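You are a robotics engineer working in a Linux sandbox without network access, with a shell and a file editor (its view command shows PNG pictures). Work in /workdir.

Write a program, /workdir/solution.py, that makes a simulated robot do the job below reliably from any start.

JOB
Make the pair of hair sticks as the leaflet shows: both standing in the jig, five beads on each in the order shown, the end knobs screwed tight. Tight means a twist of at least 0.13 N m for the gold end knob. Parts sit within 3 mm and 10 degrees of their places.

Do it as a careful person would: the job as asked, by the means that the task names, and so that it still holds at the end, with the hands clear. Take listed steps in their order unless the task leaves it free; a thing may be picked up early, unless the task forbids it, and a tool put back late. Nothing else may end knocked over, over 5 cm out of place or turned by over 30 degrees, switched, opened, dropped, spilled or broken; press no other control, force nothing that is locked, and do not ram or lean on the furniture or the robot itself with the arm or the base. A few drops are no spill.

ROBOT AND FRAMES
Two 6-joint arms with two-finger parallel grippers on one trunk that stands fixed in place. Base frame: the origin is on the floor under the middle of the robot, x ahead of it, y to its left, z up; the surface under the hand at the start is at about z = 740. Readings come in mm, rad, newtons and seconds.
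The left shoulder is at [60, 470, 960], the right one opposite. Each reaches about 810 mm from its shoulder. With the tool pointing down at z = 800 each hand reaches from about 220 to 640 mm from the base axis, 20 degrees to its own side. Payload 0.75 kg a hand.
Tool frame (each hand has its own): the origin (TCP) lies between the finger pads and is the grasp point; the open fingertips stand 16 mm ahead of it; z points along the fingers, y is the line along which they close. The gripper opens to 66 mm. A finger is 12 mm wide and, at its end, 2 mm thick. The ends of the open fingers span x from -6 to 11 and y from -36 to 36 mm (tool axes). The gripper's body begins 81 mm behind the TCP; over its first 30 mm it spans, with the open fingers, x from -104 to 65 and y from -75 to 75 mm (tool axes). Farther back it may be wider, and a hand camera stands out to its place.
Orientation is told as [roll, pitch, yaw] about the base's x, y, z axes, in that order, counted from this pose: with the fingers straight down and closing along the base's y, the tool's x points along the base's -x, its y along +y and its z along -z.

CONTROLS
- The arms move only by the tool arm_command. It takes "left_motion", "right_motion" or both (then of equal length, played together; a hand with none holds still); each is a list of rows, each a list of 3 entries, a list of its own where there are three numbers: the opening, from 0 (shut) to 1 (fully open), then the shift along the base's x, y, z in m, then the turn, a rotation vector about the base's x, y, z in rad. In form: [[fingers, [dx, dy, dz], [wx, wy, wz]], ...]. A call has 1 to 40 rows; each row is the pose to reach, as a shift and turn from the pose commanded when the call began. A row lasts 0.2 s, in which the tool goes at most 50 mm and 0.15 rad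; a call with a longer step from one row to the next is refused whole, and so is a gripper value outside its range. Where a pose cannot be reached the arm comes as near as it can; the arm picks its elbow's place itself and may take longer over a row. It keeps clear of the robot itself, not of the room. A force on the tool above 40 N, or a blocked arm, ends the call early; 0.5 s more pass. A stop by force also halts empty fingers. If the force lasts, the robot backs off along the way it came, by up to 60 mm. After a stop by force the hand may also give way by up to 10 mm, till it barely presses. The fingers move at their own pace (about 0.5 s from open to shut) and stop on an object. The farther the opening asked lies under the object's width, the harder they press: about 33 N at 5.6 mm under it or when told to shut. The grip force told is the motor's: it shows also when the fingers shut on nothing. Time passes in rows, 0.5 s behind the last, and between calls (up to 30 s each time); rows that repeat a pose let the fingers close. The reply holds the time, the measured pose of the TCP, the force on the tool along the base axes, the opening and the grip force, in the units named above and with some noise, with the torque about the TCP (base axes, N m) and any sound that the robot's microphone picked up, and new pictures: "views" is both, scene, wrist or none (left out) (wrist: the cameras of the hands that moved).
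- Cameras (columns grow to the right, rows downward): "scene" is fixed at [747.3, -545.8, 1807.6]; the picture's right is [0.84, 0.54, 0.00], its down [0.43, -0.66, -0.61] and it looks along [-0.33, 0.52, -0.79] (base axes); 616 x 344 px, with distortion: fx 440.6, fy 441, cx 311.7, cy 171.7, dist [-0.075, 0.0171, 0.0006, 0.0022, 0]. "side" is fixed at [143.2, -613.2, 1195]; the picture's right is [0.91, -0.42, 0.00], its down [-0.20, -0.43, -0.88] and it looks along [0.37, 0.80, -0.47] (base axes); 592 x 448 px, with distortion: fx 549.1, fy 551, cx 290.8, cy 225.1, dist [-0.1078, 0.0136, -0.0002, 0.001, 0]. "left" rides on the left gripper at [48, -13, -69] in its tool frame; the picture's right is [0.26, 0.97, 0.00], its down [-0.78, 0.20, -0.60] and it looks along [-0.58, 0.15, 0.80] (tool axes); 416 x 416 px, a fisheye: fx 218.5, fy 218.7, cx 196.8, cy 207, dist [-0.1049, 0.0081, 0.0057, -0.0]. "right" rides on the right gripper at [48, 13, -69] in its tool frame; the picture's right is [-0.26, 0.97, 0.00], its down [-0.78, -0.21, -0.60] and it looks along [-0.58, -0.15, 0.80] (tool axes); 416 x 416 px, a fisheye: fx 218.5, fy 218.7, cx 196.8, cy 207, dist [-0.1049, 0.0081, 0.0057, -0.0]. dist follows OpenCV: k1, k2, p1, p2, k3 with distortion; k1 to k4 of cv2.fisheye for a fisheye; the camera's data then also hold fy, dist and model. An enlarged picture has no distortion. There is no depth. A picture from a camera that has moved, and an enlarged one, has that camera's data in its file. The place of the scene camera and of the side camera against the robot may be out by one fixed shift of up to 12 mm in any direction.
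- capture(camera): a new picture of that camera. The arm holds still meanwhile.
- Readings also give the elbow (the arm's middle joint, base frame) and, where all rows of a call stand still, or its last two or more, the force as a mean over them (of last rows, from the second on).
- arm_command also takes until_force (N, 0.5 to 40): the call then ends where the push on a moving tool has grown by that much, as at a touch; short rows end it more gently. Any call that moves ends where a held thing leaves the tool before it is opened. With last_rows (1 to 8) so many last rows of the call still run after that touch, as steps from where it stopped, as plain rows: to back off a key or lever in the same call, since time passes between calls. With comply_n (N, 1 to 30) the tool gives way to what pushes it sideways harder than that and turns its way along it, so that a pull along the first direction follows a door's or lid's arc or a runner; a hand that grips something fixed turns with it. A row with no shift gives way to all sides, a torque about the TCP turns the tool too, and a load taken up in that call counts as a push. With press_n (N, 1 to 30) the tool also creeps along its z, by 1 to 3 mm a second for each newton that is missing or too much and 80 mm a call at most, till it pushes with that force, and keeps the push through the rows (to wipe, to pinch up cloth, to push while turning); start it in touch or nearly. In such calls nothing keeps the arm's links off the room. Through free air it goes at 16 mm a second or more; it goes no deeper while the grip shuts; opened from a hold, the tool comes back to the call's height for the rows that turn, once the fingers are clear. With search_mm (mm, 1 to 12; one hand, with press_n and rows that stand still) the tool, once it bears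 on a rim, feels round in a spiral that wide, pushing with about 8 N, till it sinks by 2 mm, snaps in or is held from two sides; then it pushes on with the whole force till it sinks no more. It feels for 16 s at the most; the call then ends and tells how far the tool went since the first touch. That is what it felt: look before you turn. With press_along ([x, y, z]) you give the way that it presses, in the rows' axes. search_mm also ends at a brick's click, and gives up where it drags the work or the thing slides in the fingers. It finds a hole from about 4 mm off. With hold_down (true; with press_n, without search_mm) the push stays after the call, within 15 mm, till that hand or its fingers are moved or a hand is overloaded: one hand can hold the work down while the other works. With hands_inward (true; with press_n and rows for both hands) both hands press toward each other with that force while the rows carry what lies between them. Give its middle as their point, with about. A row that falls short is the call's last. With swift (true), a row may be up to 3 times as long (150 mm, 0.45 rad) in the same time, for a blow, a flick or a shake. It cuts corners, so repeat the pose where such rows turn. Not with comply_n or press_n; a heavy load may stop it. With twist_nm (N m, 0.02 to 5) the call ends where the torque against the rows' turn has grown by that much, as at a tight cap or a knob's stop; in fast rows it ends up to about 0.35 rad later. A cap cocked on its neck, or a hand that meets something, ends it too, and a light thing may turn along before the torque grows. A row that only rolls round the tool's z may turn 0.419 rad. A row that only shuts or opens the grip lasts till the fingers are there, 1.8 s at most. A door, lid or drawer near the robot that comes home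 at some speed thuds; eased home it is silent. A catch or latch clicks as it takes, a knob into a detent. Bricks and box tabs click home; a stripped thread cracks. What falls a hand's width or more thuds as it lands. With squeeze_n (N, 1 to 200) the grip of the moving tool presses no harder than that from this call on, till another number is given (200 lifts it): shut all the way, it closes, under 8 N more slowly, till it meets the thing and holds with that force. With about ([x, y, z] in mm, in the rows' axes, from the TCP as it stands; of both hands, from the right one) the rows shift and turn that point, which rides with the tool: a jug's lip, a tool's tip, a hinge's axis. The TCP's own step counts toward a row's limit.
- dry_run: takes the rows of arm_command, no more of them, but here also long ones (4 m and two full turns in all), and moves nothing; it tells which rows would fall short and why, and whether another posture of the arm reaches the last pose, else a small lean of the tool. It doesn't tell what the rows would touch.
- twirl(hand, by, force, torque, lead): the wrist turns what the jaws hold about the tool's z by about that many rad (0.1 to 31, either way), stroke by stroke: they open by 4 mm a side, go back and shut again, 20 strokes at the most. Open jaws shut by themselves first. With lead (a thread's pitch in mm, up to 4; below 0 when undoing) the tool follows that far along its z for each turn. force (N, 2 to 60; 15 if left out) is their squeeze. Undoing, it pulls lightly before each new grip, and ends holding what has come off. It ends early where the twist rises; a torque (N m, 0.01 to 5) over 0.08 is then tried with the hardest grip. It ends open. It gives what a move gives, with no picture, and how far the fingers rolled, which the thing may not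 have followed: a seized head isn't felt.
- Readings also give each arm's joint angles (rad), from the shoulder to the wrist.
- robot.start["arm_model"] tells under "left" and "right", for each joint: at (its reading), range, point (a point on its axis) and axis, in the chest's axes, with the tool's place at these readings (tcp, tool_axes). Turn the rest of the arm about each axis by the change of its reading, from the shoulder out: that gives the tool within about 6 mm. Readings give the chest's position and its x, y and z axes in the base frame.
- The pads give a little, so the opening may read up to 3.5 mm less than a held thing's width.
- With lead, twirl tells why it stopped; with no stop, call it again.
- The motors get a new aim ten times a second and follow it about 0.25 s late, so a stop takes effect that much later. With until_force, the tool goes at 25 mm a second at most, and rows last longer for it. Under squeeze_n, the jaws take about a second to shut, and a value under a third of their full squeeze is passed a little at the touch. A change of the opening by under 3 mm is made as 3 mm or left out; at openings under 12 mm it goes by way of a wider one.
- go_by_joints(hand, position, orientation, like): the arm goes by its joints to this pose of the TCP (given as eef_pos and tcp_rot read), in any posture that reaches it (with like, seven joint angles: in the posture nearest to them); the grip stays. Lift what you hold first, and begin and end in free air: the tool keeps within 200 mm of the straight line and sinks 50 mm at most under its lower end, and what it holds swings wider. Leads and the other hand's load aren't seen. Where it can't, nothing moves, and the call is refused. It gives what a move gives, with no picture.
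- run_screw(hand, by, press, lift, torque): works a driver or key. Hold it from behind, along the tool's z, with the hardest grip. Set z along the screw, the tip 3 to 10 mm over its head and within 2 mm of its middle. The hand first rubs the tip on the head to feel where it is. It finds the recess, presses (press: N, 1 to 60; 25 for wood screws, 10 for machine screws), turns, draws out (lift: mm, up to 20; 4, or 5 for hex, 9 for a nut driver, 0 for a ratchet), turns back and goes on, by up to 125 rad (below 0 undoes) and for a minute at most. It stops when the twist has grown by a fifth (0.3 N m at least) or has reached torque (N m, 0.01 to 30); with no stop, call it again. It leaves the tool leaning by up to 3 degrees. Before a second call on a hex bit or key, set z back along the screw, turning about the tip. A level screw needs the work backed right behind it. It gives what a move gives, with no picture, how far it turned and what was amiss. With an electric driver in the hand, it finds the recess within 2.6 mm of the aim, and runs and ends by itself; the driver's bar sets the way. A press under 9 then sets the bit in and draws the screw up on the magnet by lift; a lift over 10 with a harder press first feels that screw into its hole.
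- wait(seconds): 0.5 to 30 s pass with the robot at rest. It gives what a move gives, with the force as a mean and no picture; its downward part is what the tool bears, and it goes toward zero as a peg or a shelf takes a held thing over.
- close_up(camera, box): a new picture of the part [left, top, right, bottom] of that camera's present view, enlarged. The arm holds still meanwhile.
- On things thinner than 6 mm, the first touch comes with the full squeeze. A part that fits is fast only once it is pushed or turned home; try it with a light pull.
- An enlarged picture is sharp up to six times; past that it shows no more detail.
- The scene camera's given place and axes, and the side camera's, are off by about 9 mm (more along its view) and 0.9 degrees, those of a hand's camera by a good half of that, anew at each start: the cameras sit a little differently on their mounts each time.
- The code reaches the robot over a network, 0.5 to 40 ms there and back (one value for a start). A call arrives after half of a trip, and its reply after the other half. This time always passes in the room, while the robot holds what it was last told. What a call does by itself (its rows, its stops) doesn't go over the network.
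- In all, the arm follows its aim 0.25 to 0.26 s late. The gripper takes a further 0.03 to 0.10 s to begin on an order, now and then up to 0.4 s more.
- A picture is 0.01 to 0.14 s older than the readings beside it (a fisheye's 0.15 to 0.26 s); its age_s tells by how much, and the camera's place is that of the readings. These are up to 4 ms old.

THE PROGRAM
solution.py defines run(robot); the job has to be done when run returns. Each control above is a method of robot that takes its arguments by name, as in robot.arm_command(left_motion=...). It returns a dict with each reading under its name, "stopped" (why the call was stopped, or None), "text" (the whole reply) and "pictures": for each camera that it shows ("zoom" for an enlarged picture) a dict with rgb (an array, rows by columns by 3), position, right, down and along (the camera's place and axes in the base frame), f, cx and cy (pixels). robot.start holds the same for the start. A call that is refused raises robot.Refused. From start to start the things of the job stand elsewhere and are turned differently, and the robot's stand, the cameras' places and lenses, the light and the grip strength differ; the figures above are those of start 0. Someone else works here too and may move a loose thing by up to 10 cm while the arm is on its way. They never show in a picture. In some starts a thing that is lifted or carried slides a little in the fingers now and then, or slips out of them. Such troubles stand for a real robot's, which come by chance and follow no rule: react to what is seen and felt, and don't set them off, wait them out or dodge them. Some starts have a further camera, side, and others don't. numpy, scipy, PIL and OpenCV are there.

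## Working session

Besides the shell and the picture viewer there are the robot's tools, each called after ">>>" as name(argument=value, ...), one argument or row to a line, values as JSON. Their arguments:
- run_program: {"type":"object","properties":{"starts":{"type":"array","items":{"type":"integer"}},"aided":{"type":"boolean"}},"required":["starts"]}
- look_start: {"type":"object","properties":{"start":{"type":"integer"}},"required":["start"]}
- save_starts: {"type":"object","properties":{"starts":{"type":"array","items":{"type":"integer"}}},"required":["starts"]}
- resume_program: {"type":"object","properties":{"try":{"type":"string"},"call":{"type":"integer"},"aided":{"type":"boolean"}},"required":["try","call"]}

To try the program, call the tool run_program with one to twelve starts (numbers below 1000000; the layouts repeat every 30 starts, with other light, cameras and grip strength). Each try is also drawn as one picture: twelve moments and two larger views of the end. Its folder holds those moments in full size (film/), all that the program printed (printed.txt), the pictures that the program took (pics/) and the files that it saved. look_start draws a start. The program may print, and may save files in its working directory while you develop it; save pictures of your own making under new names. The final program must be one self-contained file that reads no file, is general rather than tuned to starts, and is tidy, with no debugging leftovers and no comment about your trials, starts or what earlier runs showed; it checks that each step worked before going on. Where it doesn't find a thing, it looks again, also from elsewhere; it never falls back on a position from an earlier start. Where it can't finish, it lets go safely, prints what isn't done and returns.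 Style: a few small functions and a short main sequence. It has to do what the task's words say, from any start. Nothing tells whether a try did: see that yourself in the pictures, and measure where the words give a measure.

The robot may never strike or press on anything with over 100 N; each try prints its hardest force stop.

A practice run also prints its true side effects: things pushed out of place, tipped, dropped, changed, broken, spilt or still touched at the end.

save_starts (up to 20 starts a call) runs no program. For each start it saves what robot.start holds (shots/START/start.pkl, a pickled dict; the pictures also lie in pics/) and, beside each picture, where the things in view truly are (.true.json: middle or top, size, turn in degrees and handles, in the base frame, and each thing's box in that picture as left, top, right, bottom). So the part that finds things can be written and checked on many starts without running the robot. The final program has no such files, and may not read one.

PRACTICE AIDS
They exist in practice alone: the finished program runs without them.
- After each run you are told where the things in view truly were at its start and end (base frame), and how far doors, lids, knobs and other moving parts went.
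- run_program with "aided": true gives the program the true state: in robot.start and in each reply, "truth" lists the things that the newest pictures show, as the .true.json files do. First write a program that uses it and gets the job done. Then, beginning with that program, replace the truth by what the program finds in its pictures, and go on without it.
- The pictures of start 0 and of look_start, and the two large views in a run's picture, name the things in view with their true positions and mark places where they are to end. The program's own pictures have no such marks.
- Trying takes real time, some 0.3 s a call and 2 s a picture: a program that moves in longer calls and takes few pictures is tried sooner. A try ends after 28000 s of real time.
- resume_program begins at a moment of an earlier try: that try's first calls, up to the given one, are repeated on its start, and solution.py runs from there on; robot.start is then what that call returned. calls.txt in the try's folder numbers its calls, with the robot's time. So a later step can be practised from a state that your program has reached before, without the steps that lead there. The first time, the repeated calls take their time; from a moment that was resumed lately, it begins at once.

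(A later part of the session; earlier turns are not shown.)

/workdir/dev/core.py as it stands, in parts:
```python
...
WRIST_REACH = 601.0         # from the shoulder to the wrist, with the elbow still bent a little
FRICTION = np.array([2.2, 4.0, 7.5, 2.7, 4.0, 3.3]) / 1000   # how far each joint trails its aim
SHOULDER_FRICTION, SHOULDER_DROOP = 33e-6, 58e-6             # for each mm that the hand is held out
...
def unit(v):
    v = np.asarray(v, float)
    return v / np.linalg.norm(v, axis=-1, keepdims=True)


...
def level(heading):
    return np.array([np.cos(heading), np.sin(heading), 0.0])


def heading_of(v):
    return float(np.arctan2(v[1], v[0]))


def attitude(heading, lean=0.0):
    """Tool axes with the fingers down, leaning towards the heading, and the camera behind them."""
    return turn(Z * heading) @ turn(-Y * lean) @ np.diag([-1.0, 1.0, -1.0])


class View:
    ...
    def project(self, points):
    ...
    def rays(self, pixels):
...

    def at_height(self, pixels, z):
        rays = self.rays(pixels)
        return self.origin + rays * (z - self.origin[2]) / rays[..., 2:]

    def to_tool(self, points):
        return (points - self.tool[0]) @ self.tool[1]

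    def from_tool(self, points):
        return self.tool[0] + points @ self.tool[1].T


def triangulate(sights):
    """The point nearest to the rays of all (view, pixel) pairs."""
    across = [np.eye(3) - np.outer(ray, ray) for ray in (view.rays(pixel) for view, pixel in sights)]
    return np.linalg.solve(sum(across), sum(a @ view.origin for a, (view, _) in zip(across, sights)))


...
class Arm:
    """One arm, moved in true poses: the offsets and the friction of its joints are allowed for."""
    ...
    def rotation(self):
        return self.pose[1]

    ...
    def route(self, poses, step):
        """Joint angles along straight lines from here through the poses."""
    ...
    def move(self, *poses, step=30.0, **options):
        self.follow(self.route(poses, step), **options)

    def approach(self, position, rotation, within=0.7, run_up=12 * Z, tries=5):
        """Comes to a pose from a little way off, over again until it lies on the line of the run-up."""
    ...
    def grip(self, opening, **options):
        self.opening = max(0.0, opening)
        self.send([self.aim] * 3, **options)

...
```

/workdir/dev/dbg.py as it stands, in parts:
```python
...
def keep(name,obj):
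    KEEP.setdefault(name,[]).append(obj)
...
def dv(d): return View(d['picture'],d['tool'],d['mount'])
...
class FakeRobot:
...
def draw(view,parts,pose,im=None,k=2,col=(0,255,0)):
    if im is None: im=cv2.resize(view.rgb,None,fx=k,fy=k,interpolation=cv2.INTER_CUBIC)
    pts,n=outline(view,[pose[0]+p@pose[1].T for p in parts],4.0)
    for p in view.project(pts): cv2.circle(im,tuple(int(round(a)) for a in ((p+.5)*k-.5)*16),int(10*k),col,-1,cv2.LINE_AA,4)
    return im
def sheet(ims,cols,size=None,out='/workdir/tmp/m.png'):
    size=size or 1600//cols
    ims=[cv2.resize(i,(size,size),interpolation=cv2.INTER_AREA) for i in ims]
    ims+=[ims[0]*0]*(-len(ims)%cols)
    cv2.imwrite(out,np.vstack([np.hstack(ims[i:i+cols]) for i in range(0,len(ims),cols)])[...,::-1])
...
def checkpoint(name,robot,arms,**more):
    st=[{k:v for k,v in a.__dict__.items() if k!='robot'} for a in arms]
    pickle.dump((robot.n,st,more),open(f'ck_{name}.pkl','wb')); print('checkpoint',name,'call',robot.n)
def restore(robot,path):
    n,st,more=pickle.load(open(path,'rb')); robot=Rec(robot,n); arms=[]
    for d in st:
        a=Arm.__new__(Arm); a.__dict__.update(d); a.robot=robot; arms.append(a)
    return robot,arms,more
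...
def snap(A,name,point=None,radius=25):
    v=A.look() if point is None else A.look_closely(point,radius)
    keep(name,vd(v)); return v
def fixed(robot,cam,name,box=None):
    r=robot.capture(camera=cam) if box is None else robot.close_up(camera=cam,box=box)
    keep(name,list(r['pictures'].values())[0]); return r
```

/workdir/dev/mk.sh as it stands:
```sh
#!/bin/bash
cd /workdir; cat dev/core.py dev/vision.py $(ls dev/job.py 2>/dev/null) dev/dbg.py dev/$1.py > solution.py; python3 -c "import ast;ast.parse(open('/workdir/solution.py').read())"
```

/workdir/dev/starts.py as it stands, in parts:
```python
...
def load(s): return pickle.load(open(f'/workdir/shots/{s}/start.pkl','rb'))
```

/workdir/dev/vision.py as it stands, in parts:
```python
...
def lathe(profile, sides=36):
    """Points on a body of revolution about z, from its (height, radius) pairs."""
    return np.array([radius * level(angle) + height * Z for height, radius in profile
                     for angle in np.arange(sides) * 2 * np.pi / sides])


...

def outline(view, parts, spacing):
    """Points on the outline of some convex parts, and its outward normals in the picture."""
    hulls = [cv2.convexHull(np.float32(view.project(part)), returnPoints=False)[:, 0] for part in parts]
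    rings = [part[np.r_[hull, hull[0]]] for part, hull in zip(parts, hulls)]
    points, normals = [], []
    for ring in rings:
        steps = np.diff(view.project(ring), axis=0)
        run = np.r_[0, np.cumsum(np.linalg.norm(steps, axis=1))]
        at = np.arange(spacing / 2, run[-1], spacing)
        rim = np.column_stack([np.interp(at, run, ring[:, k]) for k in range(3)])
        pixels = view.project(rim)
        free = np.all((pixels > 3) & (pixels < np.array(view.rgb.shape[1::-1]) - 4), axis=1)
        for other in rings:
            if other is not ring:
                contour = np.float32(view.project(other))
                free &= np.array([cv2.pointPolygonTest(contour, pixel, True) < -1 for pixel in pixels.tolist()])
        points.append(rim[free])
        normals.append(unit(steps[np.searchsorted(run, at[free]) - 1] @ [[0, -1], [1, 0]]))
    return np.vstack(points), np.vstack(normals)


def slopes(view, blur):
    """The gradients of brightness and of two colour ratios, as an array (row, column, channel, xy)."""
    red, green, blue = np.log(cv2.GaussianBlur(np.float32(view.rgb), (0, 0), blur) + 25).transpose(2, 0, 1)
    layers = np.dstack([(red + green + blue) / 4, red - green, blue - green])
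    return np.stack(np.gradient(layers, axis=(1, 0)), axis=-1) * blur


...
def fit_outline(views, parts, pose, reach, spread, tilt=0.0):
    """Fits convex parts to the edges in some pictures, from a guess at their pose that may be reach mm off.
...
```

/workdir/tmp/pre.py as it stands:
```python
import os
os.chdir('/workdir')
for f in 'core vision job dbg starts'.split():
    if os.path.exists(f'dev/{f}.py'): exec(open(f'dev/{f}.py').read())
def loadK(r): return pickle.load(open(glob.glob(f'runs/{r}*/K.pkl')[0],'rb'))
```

View /workdir/tmp/m.png

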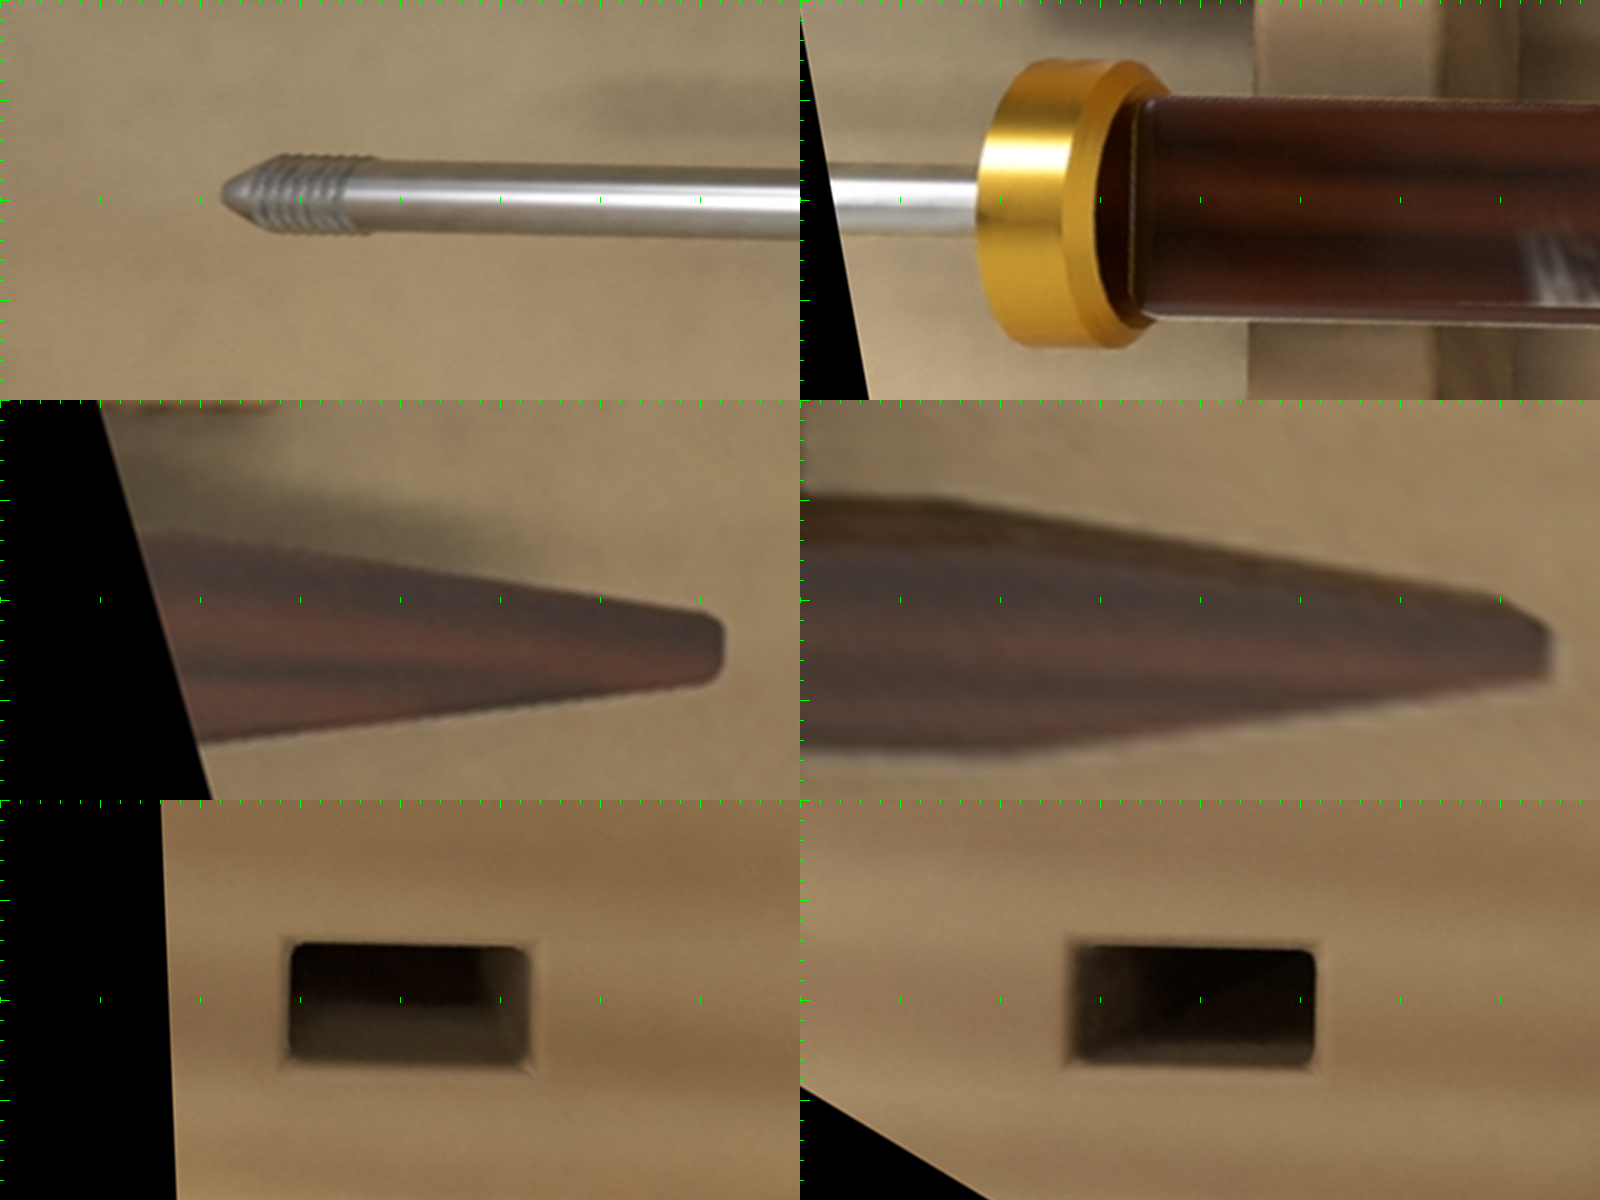

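```bash
cd /workdir && python3 - <<'EOF'
s=open('dev/vision.py').read()
a=s.index('def outline('); b=s.index('def slopes(')
s=s[:a]+'''def slab(profile):
    """The corners of a body with oblong sections along z, from its (height, thickness, width) triples."""
    return np.array([(x * thickness / 2, y * width / 2, height)
                     for height, thickness, width in profile for x in (-1, 1) for y in (-1, 1)])


def outline(view, parts, spacing):
    """Points on the outline of some convex parts, and its outward normals in the picture."""
    facing = Rotation.align_vectors([sum(unit(part - view.origin).mean(0) for part in parts)], [Z])[0].as_matrix()

    def flat(points):
        local = (points - view.origin) @ facing
        return np.float32(local[:, :2] / local[:, 2:] * view.focal[0])

    hulls = [cv2.convexHull(flat(part), returnPoints=False)[:, 0] for part in parts]
    rings = [part[np.r_[hull, hull[0]]] for part, hull in zip(parts, hulls)]
    points, normals = [], []
    for ring in rings:
        run = np.r_[0, np.cumsum(np.linalg.norm(np.diff(unit(ring - view.origin), axis=0), axis=1))] * view.focal[0]
        rim, next_to = (np.column_stack([np.interp(np.arange(0.5, run[-1], spacing) - back, run, ring[:, k])
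                                         for k in range(3)]) for back in (0.0, 0.3))
        free = view.shows(rim, 4)
        for other in rings:
            if other is not ring:
                contour = flat(other)
                free[free] = [cv2.pointPolygonTest(contour, p, True) < -1 for p in flat(rim[free]).tolist()]
        points.append(rim[free])
        normals.append(unit(view.project(rim[free]) - view.project(next_to[free])) @ [[0, -1], [1, 0]])
    return np.vstack(points), np.vstack(normals)


'''+s[b:]
open('dev/vision.py','w').write(s)
s=open('dev/core.py').read()
s=s.replace('''    def at_height(self''','''    def shows(self, points, margin=0):
        pixels = self.project(points)
        inside = np.all((pixels > margin) & (pixels < np.array(self.rgb.shape[1::-1]) - 1 - margin), axis=-1)
        return inside & (unit(points - self.origin) @ self.axes[:, 2] > np.cos(FIELD_OF_VIEW))

    def at_height(self''')
s=s.replace('FRICTION = np.array','FIELD_OF_VIEW = 1.08         # from the axis of a hand camera to the rim of its picture\nFRICTION = np.array',1)
open('dev/core.py','w').write(s)
EOF
cat > dev/job.py <<'EOF'


# ---------------------------------------------------------------- the things

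PIN_TIP, POINT = 73.5, -120.5       # along a stick, from the middle of its collar
SHAFT = slab([(-2.5, 5, 11), (-92.5, 5, 11), (POINT, 2.5, 3.4)])
COLLAR = lathe([(-2.5, 6), (-1.5, 7), (2.5, 7)])
PIN = [lathe([(2.5, 1.8), (65.5, 1.8)], 16), lathe([(65.5, 2), (70.3, 2), (72.8, 0.8), (PIN_TIP, 0.3)], 16)]
STICK = [SHAFT, COLLAR, *PIN]
SLOT = [slab([(0, 6, 12)])]


def lying(heading):
    """Axes with z level along the heading and x upright."""
    return np.column_stack([-Z, np.cross(level(heading), -Z), level(heading)])
EOF
cat > tmp/v4.py <<'EOF'
exec(open('/workdir/tmp/pre.py').read())
K=loadK('016'); S=[dv(d) for d in K['stick']]
print(np.linalg.det(lying(0.3)))
v=S[0]; g=cv2.cvtColor(v.rgb,cv2.COLOR_RGB2GRAY); yy,xx=np.mgrid[:416,:416]; ang=np.arccos(v.rays(np.dstack([xx,yy]))@v.axes[:,2])
for a in np.arange(1.0,1.3,.03): print(round(a,2),np.median(g[(ang>a)&(ang<a+.03)]),end='; ')
ims=[]
for vs in ([S[0]],S[1:4],[S[4]],[S[8]]):
    t=time.time()
    pose,sc=fit_outline(vs,STICK,(np.array([436,270,764.]),lying(-1.57)),6,np.array([5,5,5.]),np.array([.01,.01,.05]))
    print(pose[0],pose[1][:,2],sc,time.time()-t); ims+=[draw(v,STICK,pose) for v in vs]
sheet(ims,3,600)
st=load(0); A=Arm(FakeRobot(st),'left')
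for mx in (312,462):
  for my in (302,402):
    for dx,dy in ((-24,-40),(24,40),(24,-40),(-24,40)):
        g=np.array([mx+dx,my+9,768.]); s=np.array([mx+52,my-222+dy,816.])
        R=attitude(-1.57,-0.45); R2=attitude(0,1.12)
        try:
            P=np.array(A.route([(g+100*Z,R),(g,R),(g+150*Z,R),(s+130*Z,R2),(s+20*Z,R2)],30))
            print(mx,my,dx,dy,P.min(0),P.max(0),P[-1])
        except Trouble as e: print(mx,my,dx,dy,e)
EOF
python3 tmp/v4.py
```

```text
0.9999999999999999
1.0 150.0; 1.03 149.0; 1.06 148.0; 1.09 143.0; 1.12 0.0; 1.15 0.0; 1.18 0.0; 1.21 0.0; 1.24 0.0; 1.27 0.0; 1.3 0.0; [436.08 266.6  762.21] [-0.02 -1.    0.  ] 0.821656050955414 0.14149260520935059
[436.28 266.14 762.96] [-0.02 -1.    0.  ] 0.5454545454545454 0.20537233352661133
[436.3  266.79 761.52] [-0.02 -1.    0.  ] 0.7459016393442623 0.08097267150878906
[436.08 267.12 760.47] [-0.03 -1.    0.  ] 0.7333333333333333 0.11676859855651855
312 302 -24 -40 [ 0.57 -0.06  1.65 -1.44  0.82 -0.63] [ 1.29  0.73  2.16 -0.01  1.55  2.3 ] [ 1.29  0.73  1.67 -1.44  1.06  2.3 ]
312 302 24 40 [ 0.57 -0.05  1.69 -1.6   0.72 -0.72] [ 1.23  0.58  2.12 -0.01  1.55  2.52] [ 1.23  0.58  2.01 -1.6   1.01  2.52]
312 302 24 -40 [ 0.57 -0.05  1.65 -1.44  0.8  -0.72] [ 1.29  0.73  2.02 -0.01  1.55  2.3 ] [ 1.29  0.73  1.67 -1.44  1.06  2.3 ]
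312 302 -24 40 [ 0.57 -0.06  1.71 -1.6   0.74 -0.63] [ 1.23  0.58  2.16 -0.01  1.55  2.52] [ 1.23  0.58  2.01 -1.6   1.01  2.52]
312 402 -24 -40 [ 0.54 -0.2   1.72 -1.65  0.68 -0.83] [ 1.21  0.55  2.41 -0.01  1.54  2.57] [ 1.21  0.55  2.09 -1.65  1.01  2.57]
312 402 24 40 [ 0.49 -0.22  1.71 -1.85  0.56 -0.9 ] [ 1.11  0.44  2.41 -0.01  1.54  2.78] [ 1.11  0.44  2.37 -1.85  1.    2.78]
312 402 24 -40 [ 0.49 -0.13  1.71 -1.65  0.65 -0.9 ] [ 1.21  0.55  2.26 -0.01  1.54  2.57] [ 1.21  0.55  2.09 -1.65  1.01  2.57]
312 402 -24 40 [ 0.54 -0.28  1.72 -1.85  0.59 -0.83] [ 1.11  0.44  2.44 -0.01  1.54  2.78] [ 1.11  0.44  2.37 -1.85  1.    2.78]
462 302 -24 -40 [ 0.55 -0.03  1.3  -1.49  0.7  -0.9 ] [ 1.    0.89  1.67 -0.01  1.55  2.05] [ 1.    0.89  1.33 -1.49  0.86  2.05]
462 302 24 40 [ 0.52 -0.03  1.33 -1.74  0.58 -0.98] [ 0.91  0.78  1.74 -0.01  1.55  2.31] [ 0.91  0.72  1.68 -1.74  0.8   2.31]
462 302 24 -40 [ 0.52 -0.03  1.3  -1.49  0.7  -0.98] [ 1.    0.89  1.66 -0.01  1.55  2.05] [ 1.    0.89  1.33 -1.49  0.86  2.05]
462 302 -24 40 [ 0.55 -0.03  1.55 -1.74  0.59 -0.9 ] [ 0.91  0.72  1.77 -0.01  1.55  2.31] [ 0.91  0.72  1.68 -1.74  0.8   2.31]
462 402 -24 -40 [ 0.37 -0.05  1.69 -1.8   0.51 -1.04] [ 0.88  0.69  1.9  -0.01  1.55  2.37] [ 0.88  0.69  1.76 -1.8   0.79  2.37]
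462 402 24 40 [ 0.33 -0.04  1.56 -2.08  0.39 -1.11] [ 0.74  0.68  2.02 -0.01  1.55  2.61] [ 0.74  0.58  2.01 -2.08  0.77  2.61]
462 402 24 -40 [ 0.33 -0.04  1.56 -1.8   0.51 -1.11] [ 0.88  0.69  1.85 -0.01  1.55  2.37] [ 0.88  0.69  1.76 -1.8   0.79  2.37]
462 402 -24 40 [ 0.37 -0.05  1.69 -2.08  0.4  -1.04] [ 0.74  0.58  2.04 -0.01  1.55  2.61] [ 0.74  0.58  2.01 -2.08  0.77  2.61]
```

View /workdir/tmp/m.png

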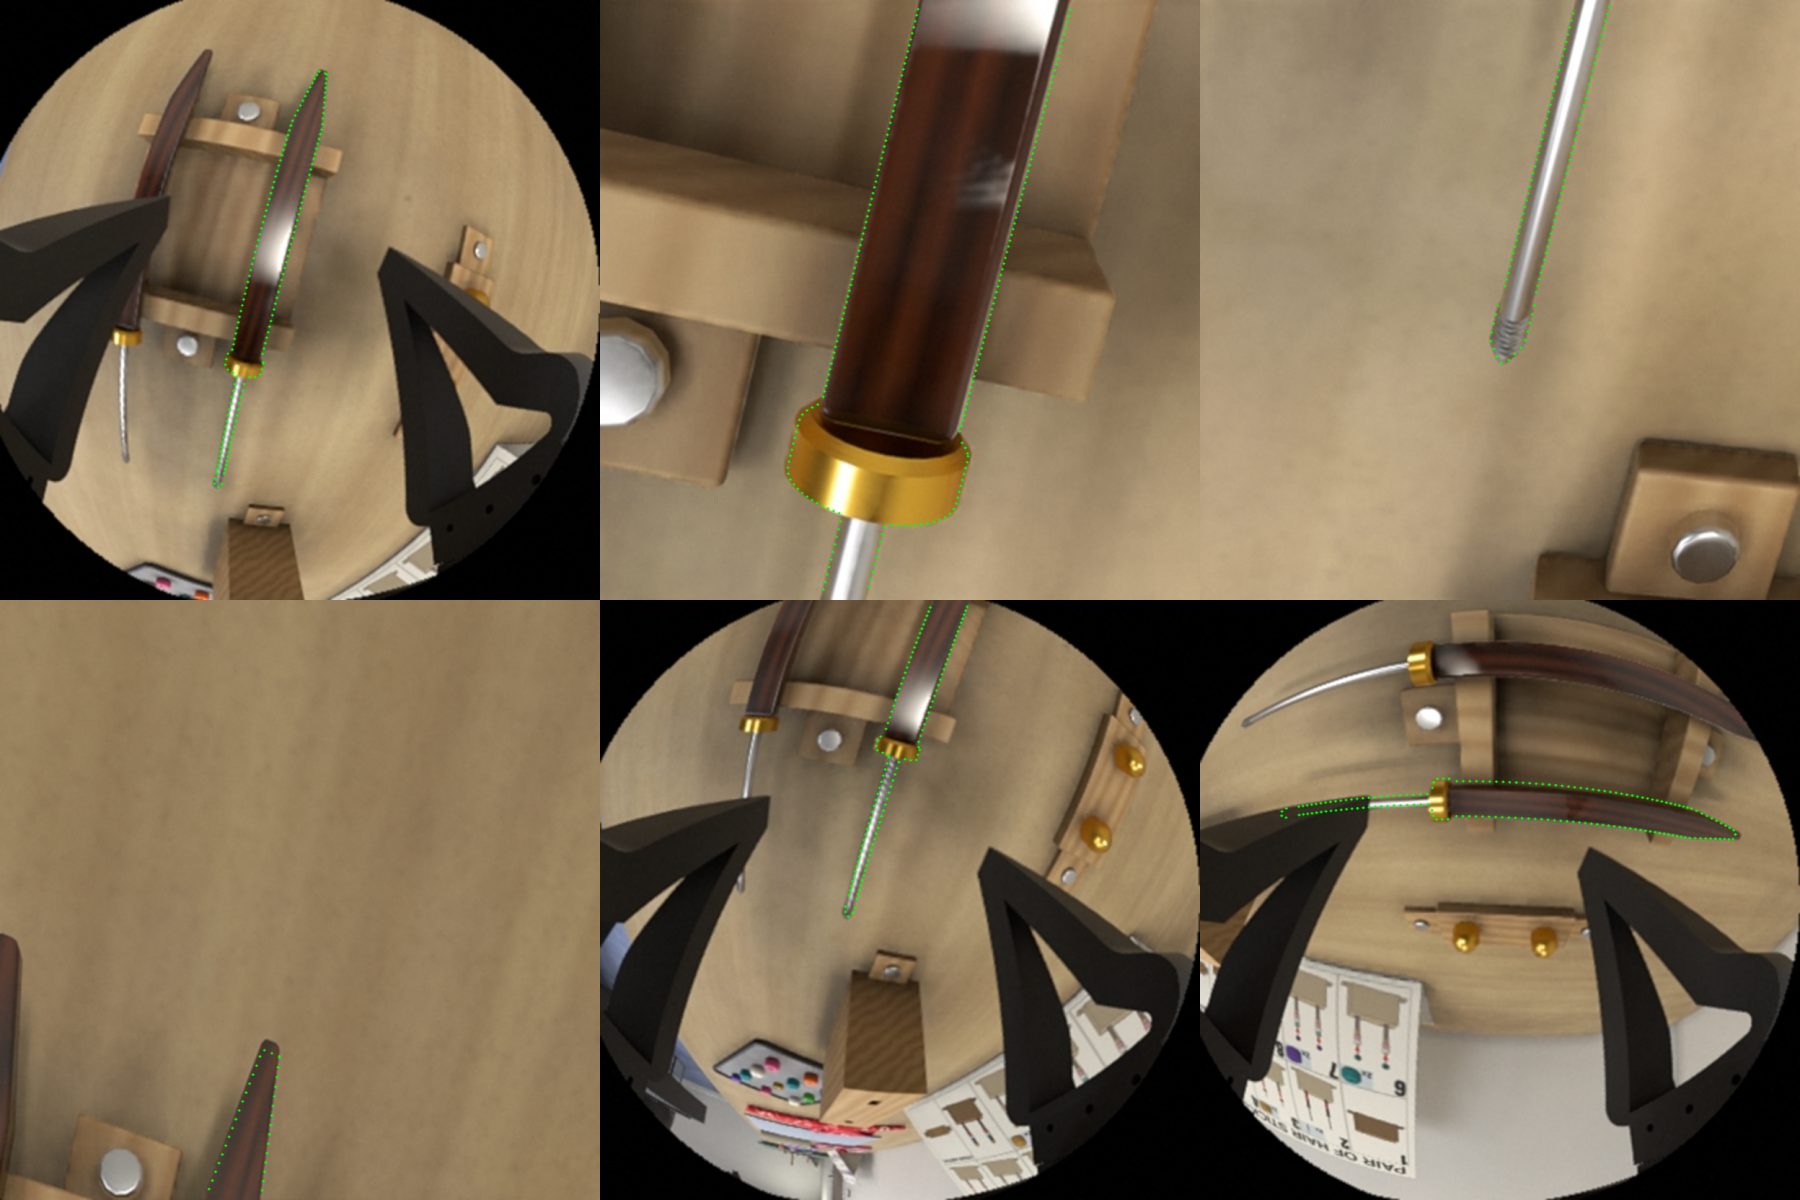

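```bash
cd /workdir && cat > dev/e11.py <<'EOF'
def main(robot):
    robot,(L,Rr),more=restore(robot,'/workdir/runs/016_start0/ck_cal.pkl')
    R=attitude(-0.3,0.1); slot=np.array([467.5,27,816.])
    sights=[]
    for off in ([0,0,50],[60,0,50]):
        L.move((slot+off,attitude(0,0.0))); v=snap(L,'slot',slot,20)
        p,sc=fit_outline([v],SLOT,(slot,np.eye(3)),8,np.array([5,5,3.]),np.array([0,0,.03])); print(p[0],sc); sights.append((v,v.project(p[0])))
    slot=triangulate(sights); print('slot',slot)
    c=np.array([436,268,764.]); R=attitude(-1.57,-0.45)
    L.opening=30
    L.move((c+[0,30,110],R),(c+[0,30,30],R))
    v=snap(L,'stick'); pose,sc=fit_outline([v],STICK,(c,lying(-1.57)),8,np.array([5,5,5.]),np.array([.01,.01,.05])); print(pose[0],sc)
    R=attitude(heading_of(pose[1][:,2]),-0.45); g=pose[0]-30*pose[1][:,2]+3*Z
    L.approach(g,R); print('at',L.position-g); snap(L,'stick')
    L.grip(0); print(L.width,L.reply['left_grasp_force'],L.force); snap(L,'stick')
    held=(pose[0]-L.position)@L.rotation,L.rotation.T@pose[1]
    def measure():
        nonlocal held
        v=snap(L,'held'); guess=v.from_tool(held[0]),v.tool[1]@held[1]
        p,sc=fit_outline([v],STICK,guess,4,3.0,0.05); held=v.to_tool(p[0]),v.tool[1].T@p[1]; keep('heldp',p)
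        print('held',held[0],held[1][:,2]*100,'point',held[0]+POINT*held[1][:,2],sc,L.width); return p
    measure()
    L.move((g+30*Z,R),step=8); measure()
    L.move((g+150*Z,R)); measure()
    def over(h):
        up=np.column_stack([-X,-Y,Z]); Rt=up@held[1].T
        return slot+h*Z-Rt@(held[0]+POINT*held[1][:,2]),Rt
    print(over(30))
    L.move(over(40)); measure()
    L.move(over(15)); p=measure()
    for z in (POINT,0,PIN_TIP): snap(L,'zoom',p[0]+z*p[1][:,2],20)
    checkpoint('over',robot,[L,Rr],held=held,slot=slot)
    fixed(robot,'side','side')
    Rr.move((np.array([440,-120,880.]),attitude(1.3,0.9))); snap(Rr,'R'); snap(Rr,'R',slot+[7,-10,20],50)
EOF
dev/mk.sh e11
```

```text
(no output)
```

>>> resume_program(
  try="016_start0",
  call=59,
  aided=true,
)

```text
start 0: the program crashed; ended at 100 s after 0 calls; force stops 0; side effects: none; picture: runs/017_start0/film.png
truly, at the start (base frame, mm): brown hair stick middle [388.0, 302.0, 764.0], turned 0.0 degrees; gold spacer bead middle [402.0, -141.0, 748.0], turned -116.0 degrees; pink barrel bead middle [398.0, -37.0, 751.0], turned -116.0 degrees; white pearl bead middle [426.0, -205.0, 752.0], turned -116.0 degrees; teal faceted bead middle [422.0, -100.0, 751.0], turned -116.0 degrees; purple drum bead middle [337.0, -160.0, 749.0], turned -116.0 degrees; brown hair stick middle [436.0, 302.0, 764.0], turned 0.0 degrees; gold spacer bead middle [488.0, -81.0, 748.0], turned -116.0 degrees; pink barrel bead middle [382.0, -182.0, 751.0], turned -116.0 degrees; white pearl bead middle [378.0, -78.0, 752.0], turned -116.0 degrees; teal faceted bead middle [357.0, -119.0, 751.0], turned -116.0 degrees; purple drum bead middle [467.0, -122.0, 749.0], turned -116.0 degrees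; gold end knob middle [539.0, 323.0, 757.0], turned -91.0 degrees; gold end knob middle [537.0, 277.0, 757.0], turned -90.0 degrees; orange barrel bead middle [443.0, -59.0, 751.0], turned -116.0 degrees; bead tray middle [412.0, -121.0, 744.0], turned -116.0 degrees
truly, at the end (base frame, mm): brown hair stick middle [388.0, 302.0, 764.0], turned 0.0 degrees; gold spacer bead middle [402.0, -141.0, 748.0], turned -116.0 degrees; pink barrel bead middle [398.0, -37.0, 751.0], turned -116.0 degrees; white pearl bead middle [426.0, -205.0, 752.0], turned -116.0 degrees; teal faceted bead middle [422.0, -100.0, 751.0], turned -116.0 degrees; purple drum bead middle [337.0, -160.0, 749.0], turned -116.0 degrees; brown hair stick middle [436.0, 302.0, 764.0], turned 0.0 degrees; gold spacer bead middle [488.0, -81.0, 748.0], turned -116.0 degrees; pink barrel bead middle [382.0, -182.0, 751.0], turned -116.0 degrees; white pearl bead middle [378.0, -78.0, 752.0], turned -116.0 degrees; teal faceted bead middle [357.0, -119.0, 751.0], turned -116.0 degrees; purple drum bead middle [467.0, -122.0, 749.0], turned -116.0 degrees; gold end knob middle [539.0, 323.0, 757.0], turned -91.0 degrees; gold end knob middle [537.0, 277.0, 757.0], turned -90.0 degrees; green faceted bead middle [447.0, -163.0, 751.0], turned -116.0 degrees; bead tray middle [412.0, -121.0, 744.0], turned -116.0 degrees
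Traceback (most recent call last):
  File "solution.py", line 550, in run
    try: main(robot)
         ~~~~^^^^^^^
  File "solution.py", line 563, in main
    L.move((slot+off,attitude(0,0.0))); v=snap(L,'slot',slot,20)
    ~~~~~~^^^^^^^^^^^^^^^^^^^^^^^^^^^^
  File "solution.py", line 251, in move
    self.follow(self.route(poses, step), **options)
                ~~~~~~~~~~^^^^^^^^^^^^^
  File "solution.py", line 245, in route
    path.append(self.inverse(position, axes, path[-1]))
                ~~~~~~~~~~~~^^^^^^^^^^^^^^^^^^^^^^^^^^
  File "solution.py", line 185, in inverse
    raise Trouble(f"the {self.side} arm cannot reach {np.round(position)}")
<run_path>.Trouble: the left arm cannot reach [468.  27. 866.]
```

```bash
cd /workdir && python3 - <<'EOF'
s=open('dev/e11.py').read()
s=s.replace("for off in ([0,0,50],[60,0,50]):","for off in ([-10,-30,70],[-10,45,70],[20,0,50]):").replace("L.move((slot+off,attitude(0,0.0)))","L.move((slot+off,attitude(0,1.12)))")
open('dev/e11.py','w').write(s)
EOF
dev/mk.sh e11
```

```text
(no output)
```

>>> resume_program(
  try="016_start0",
  call=59,
)

```text
start 0: the program crashed; ended at 122 s after 18 calls; force stops 0; side effects: stick is still touched; picture: runs/018_start0/film.png
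truly, at the start (base frame, mm): brown hair stick middle [388.0, 302.0, 764.0], turned 0.0 degrees; gold spacer bead middle [402.0, -141.0, 748.0], turned -116.0 degrees; pink barrel bead middle [398.0, -37.0, 751.0], turned -116.0 degrees; white pearl bead middle [426.0, -205.0, 752.0], turned -116.0 degrees; teal faceted bead middle [422.0, -100.0, 751.0], turned -116.0 degrees; purple drum bead middle [337.0, -160.0, 749.0], turned -116.0 degrees; brown hair stick middle [436.0, 302.0, 764.0], turned 0.0 degrees; gold spacer bead middle [488.0, -81.0, 748.0], turned -116.0 degrees; pink barrel bead middle [382.0, -182.0, 751.0], turned -116.0 degrees; white pearl bead middle [378.0, -78.0, 752.0], turned -116.0 degrees; teal faceted bead middle [357.0, -119.0, 751.0], turned -116.0 degrees; purple drum bead middle [467.0, -122.0, 749.0], turned -116.0 degrees; gold end knob middle [539.0, 323.0, 757.0], turned -91.0 degrees; gold end knob middle [537.0, 277.0, 757.0], turned -90.0 degrees; orange barrel bead middle [443.0, -59.0, 751.0], turned -116.0 degrees; bead tray middle [412.0, -121.0, 744.0], turned -116.0 degrees
truly, at the end (base frame, mm): brown hair stick middle [388.0, 302.0, 764.0], turned 0.0 degrees; gold spacer bead middle [402.0, -141.0, 748.0], turned -116.0 degrees; pink barrel bead middle [398.0, -37.0, 751.0], turned -116.0 degrees; white pearl bead middle [426.0, -205.0, 752.0], turned -116.0 degrees; teal faceted bead middle [422.0, -100.0, 751.0], turned -116.0 degrees; purple drum bead middle [337.0, -160.0, 749.0], turned -116.0 degrees; brown hair stick middle [436.0, 303.0, 914.0], turned 0.0 degrees; gold spacer bead middle [488.0, -81.0, 748.0], turned -116.0 degrees; pink barrel bead middle [382.0, -182.0, 751.0], turned -116.0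 degrees; white pearl bead middle [378.0, -78.0, 752.0], turned -116.0 degrees; teal faceted bead middle [357.0, -119.0, 751.0], turned -116.0 degrees; purple drum bead middle [467.0, -122.0, 749.0], turned -116.0 degrees; gold end knob middle [539.0, 323.0, 757.0], turned -91.0 degrees; gold end knob middle [537.0, 277.0, 757.0], turned -90.0 degrees; green faceted bead middle [447.0, -163.0, 751.0], turned -116.0 degrees; bead tray middle [412.0, -121.0, 744.0], turned -116.0 degrees
[468.33  28.98 815.97] 0.8846153846153846
[468.94  26.77 816.35] 1.0
[468.48  27.88 815.88] 1.0
slot [466.11  27.74 817.88]
[436.08 266.04 762.07] 0.8616352201257862
at [-0.56  0.05  0.22]
9.8 32.9 [-1.5  0.3 -0.3]
held [-29.08   0.13  -9.23] [-90.71  -0.17 -42.1 ] point [80.22  0.33 41.5 ] 0.8808290155440415 9.8
held [-29.97   0.29  -8.41] [-91.12   0.06 -41.2 ] point [79.83  0.21 41.24] 0.9417989417989417 9.8
held [-30.61   0.39  -7.94] [-91.39   0.17 -40.59] point [79.52  0.19 40.97] 0.9523809523809523 9.8
(array([471.29,  27.96, 937.18]), array([[ 0.41, -0.02, -0.91],
       [-0.01, -1.  ,  0.02],
       [-0.91,  0.  , -0.41]]))
Traceback (most recent call last):
  File "solution.py", line 550, in run
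    try: main(robot)
         ~~~~^^^^^^^
  File "solution.py", line 586, in main
    L.move(over(40)); measure()
    ~~~~~~^^^^^^^^^^
  File "solution.py", line 251, in move
    self.follow(self.route(poses, step), **options)
                ~~~~~~~~~~^^^^^^^^^^^^^
  File "solution.py", line 245, in route
    path.append(self.inverse(position, axes, path[-1]))
                ~~~~~~~~~~~~^^^^^^^^^^^^^^^^^^^^^^^^^^
  File "solution.py", line 185, in inverse
    raise Trouble(f"the {self.side} arm cannot reach {np.round(position)}")
<run_path>.Trouble: the left arm cannot reach [456. 147. 933.]
```

```bash
cd /workdir && sed -i 's/up=np.column_stack(\[-X,-Y,Z\])/up=np.eye(3)/' dev/e11.py && dev/mk.sh e11
```

```text
(no output)
```

>>> resume_program(
  try="016_start0",
  call=59,
)

```text
start 0: the program ran to its end; ended at 132 s after 29 calls; force stops 0; side effects: stick is still touched; picture: runs/019_start0/film.png
truly, at the start (base frame, mm): brown hair stick middle [388.0, 302.0, 764.0], turned 0.0 degrees; gold spacer bead middle [402.0, -141.0, 748.0], turned -116.0 degrees; pink barrel bead middle [398.0, -37.0, 751.0], turned -116.0 degrees; white pearl bead middle [426.0, -205.0, 752.0], turned -116.0 degrees; teal faceted bead middle [422.0, -100.0, 751.0], turned -116.0 degrees; purple drum bead middle [337.0, -160.0, 749.0], turned -116.0 degrees; brown hair stick middle [436.0, 302.0, 764.0], turned 0.0 degrees; gold spacer bead middle [488.0, -81.0, 748.0], turned -116.0 degrees; pink barrel bead middle [382.0, -182.0, 751.0], turned -116.0 degrees; white pearl bead middle [378.0, -78.0, 752.0], turned -116.0 degrees; teal faceted bead middle [357.0, -119.0, 751.0], turned -116.0 degrees; purple drum bead middle [467.0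, -122.0, 749.0], turned -116.0 degrees; gold end knob middle [539.0, 323.0, 757.0], turned -91.0 degrees; gold end knob middle [537.0, 277.0, 757.0], turned -90.0 degrees; orange barrel bead middle [443.0, -59.0, 751.0], turned -116.0 degrees; bead tray middle [412.0, -121.0, 744.0], turned -116.0 degrees
truly, at the end (base frame, mm): brown hair stick middle [388.0, 302.0, 764.0], turned 0.0 degrees; gold spacer bead middle [402.0, -141.0, 748.0], turned -116.0 degrees; pink barrel bead middle [398.0, -37.0, 751.0], turned -116.0 degrees; white pearl bead middle [426.0, -205.0, 752.0], turned -116.0 degrees; teal faceted bead middle [422.0, -100.0, 751.0], turned -116.0 degrees; purple drum bead middle [337.0, -160.0, 749.0], turned -116.0 degrees; brown hair stick middle [468.0, 41.0, 929.0], turned 91.0 degrees; gold spacer bead middle [488.0, -81.0, 748.0], turned -116.0 degrees; pink barrel bead middle [382.0, -182.0, 751.0], turned -116.0 degrees; white pearl bead middle [378.0, -78.0, 752.0], turned -116.0 degrees; teal faceted bead middle [357.0, -119.0, 751.0], turned -116.0 degrees; purple drum bead middle [467.0, -122.0, 749.0], turned -116.0 degrees; gold end knob middle [539.0, 323.0, 757.0], turned -91.0 degrees; gold end knob middle [537.0, 277.0, 757.0], turned -90.0 degrees; orange barrel bead middle [443.0, -59.0, 751.0], turned -116.0 degrees; bead tray middle [412.0, -121.0, 744.0], turned -116.0 degrees
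[468.32  28.69 815.91] 0.92
[468.95  26.67 816.33] 1.0
[468.46  27.9  815.94] 1.0
slot [466.29  27.64 817.74]
[436.45 266.07 761.45] 0.8301886792452831
at [-0.38 -0.4  -0.03]
9.8 32.9 [ 0.8 -1.5 -0.3]
held [-28.24   0.37  -9.66] [-90.88   0.28 -41.72] point [81.28  0.03 40.61] 0.8541666666666666 9.8
held [-29.12   0.33  -8.79] [-91.51   0.31 -40.31] point [81.16 -0.04 39.78] 0.890625 9.8
held [-29.59   0.51  -8.44] [-91.59   0.49 -40.13] point [80.78 -0.08 39.91] 0.9578947368421052 9.8
(array([462.15,  27.35, 937.75]), array([[-0.4 ,  0.02,  0.92],
       [ 0.01,  1.  , -0.01],
       [-0.92,  0.  , -0.4 ]]))
held [-30.84   0.64  -7.27] [-91.61   0.49 -40.08] point [79.56  0.05 41.03] 0.9308510638297872 9.8
held [-31.56   0.72  -6.71] [-91.87   0.57 -39.48] point [79.15  0.03 40.87] 0.946524064171123 9.8
checkpoint over call 84
```

```bash
cd /workdir && cat > tmp/v1.py <<'EOF'
exec(open('/workdir/tmp/pre.py').read())
K=loadK('019'); p=K['heldp'][-1]
ims=[draw(dv(K['held'][2]),STICK,K['heldp'][2]),draw(dv(K['held'][-1]),STICK,p)]+[draw(dv(d),STICK,p) for d in K['zoom']]+[K['side'][0]['rgb'][:,100:548]]+[dv(d).rgb for d in K['R']]
sheet(ims,4,450)
EOF
python3 tmp/v1.py
```

```text
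(no output)
```

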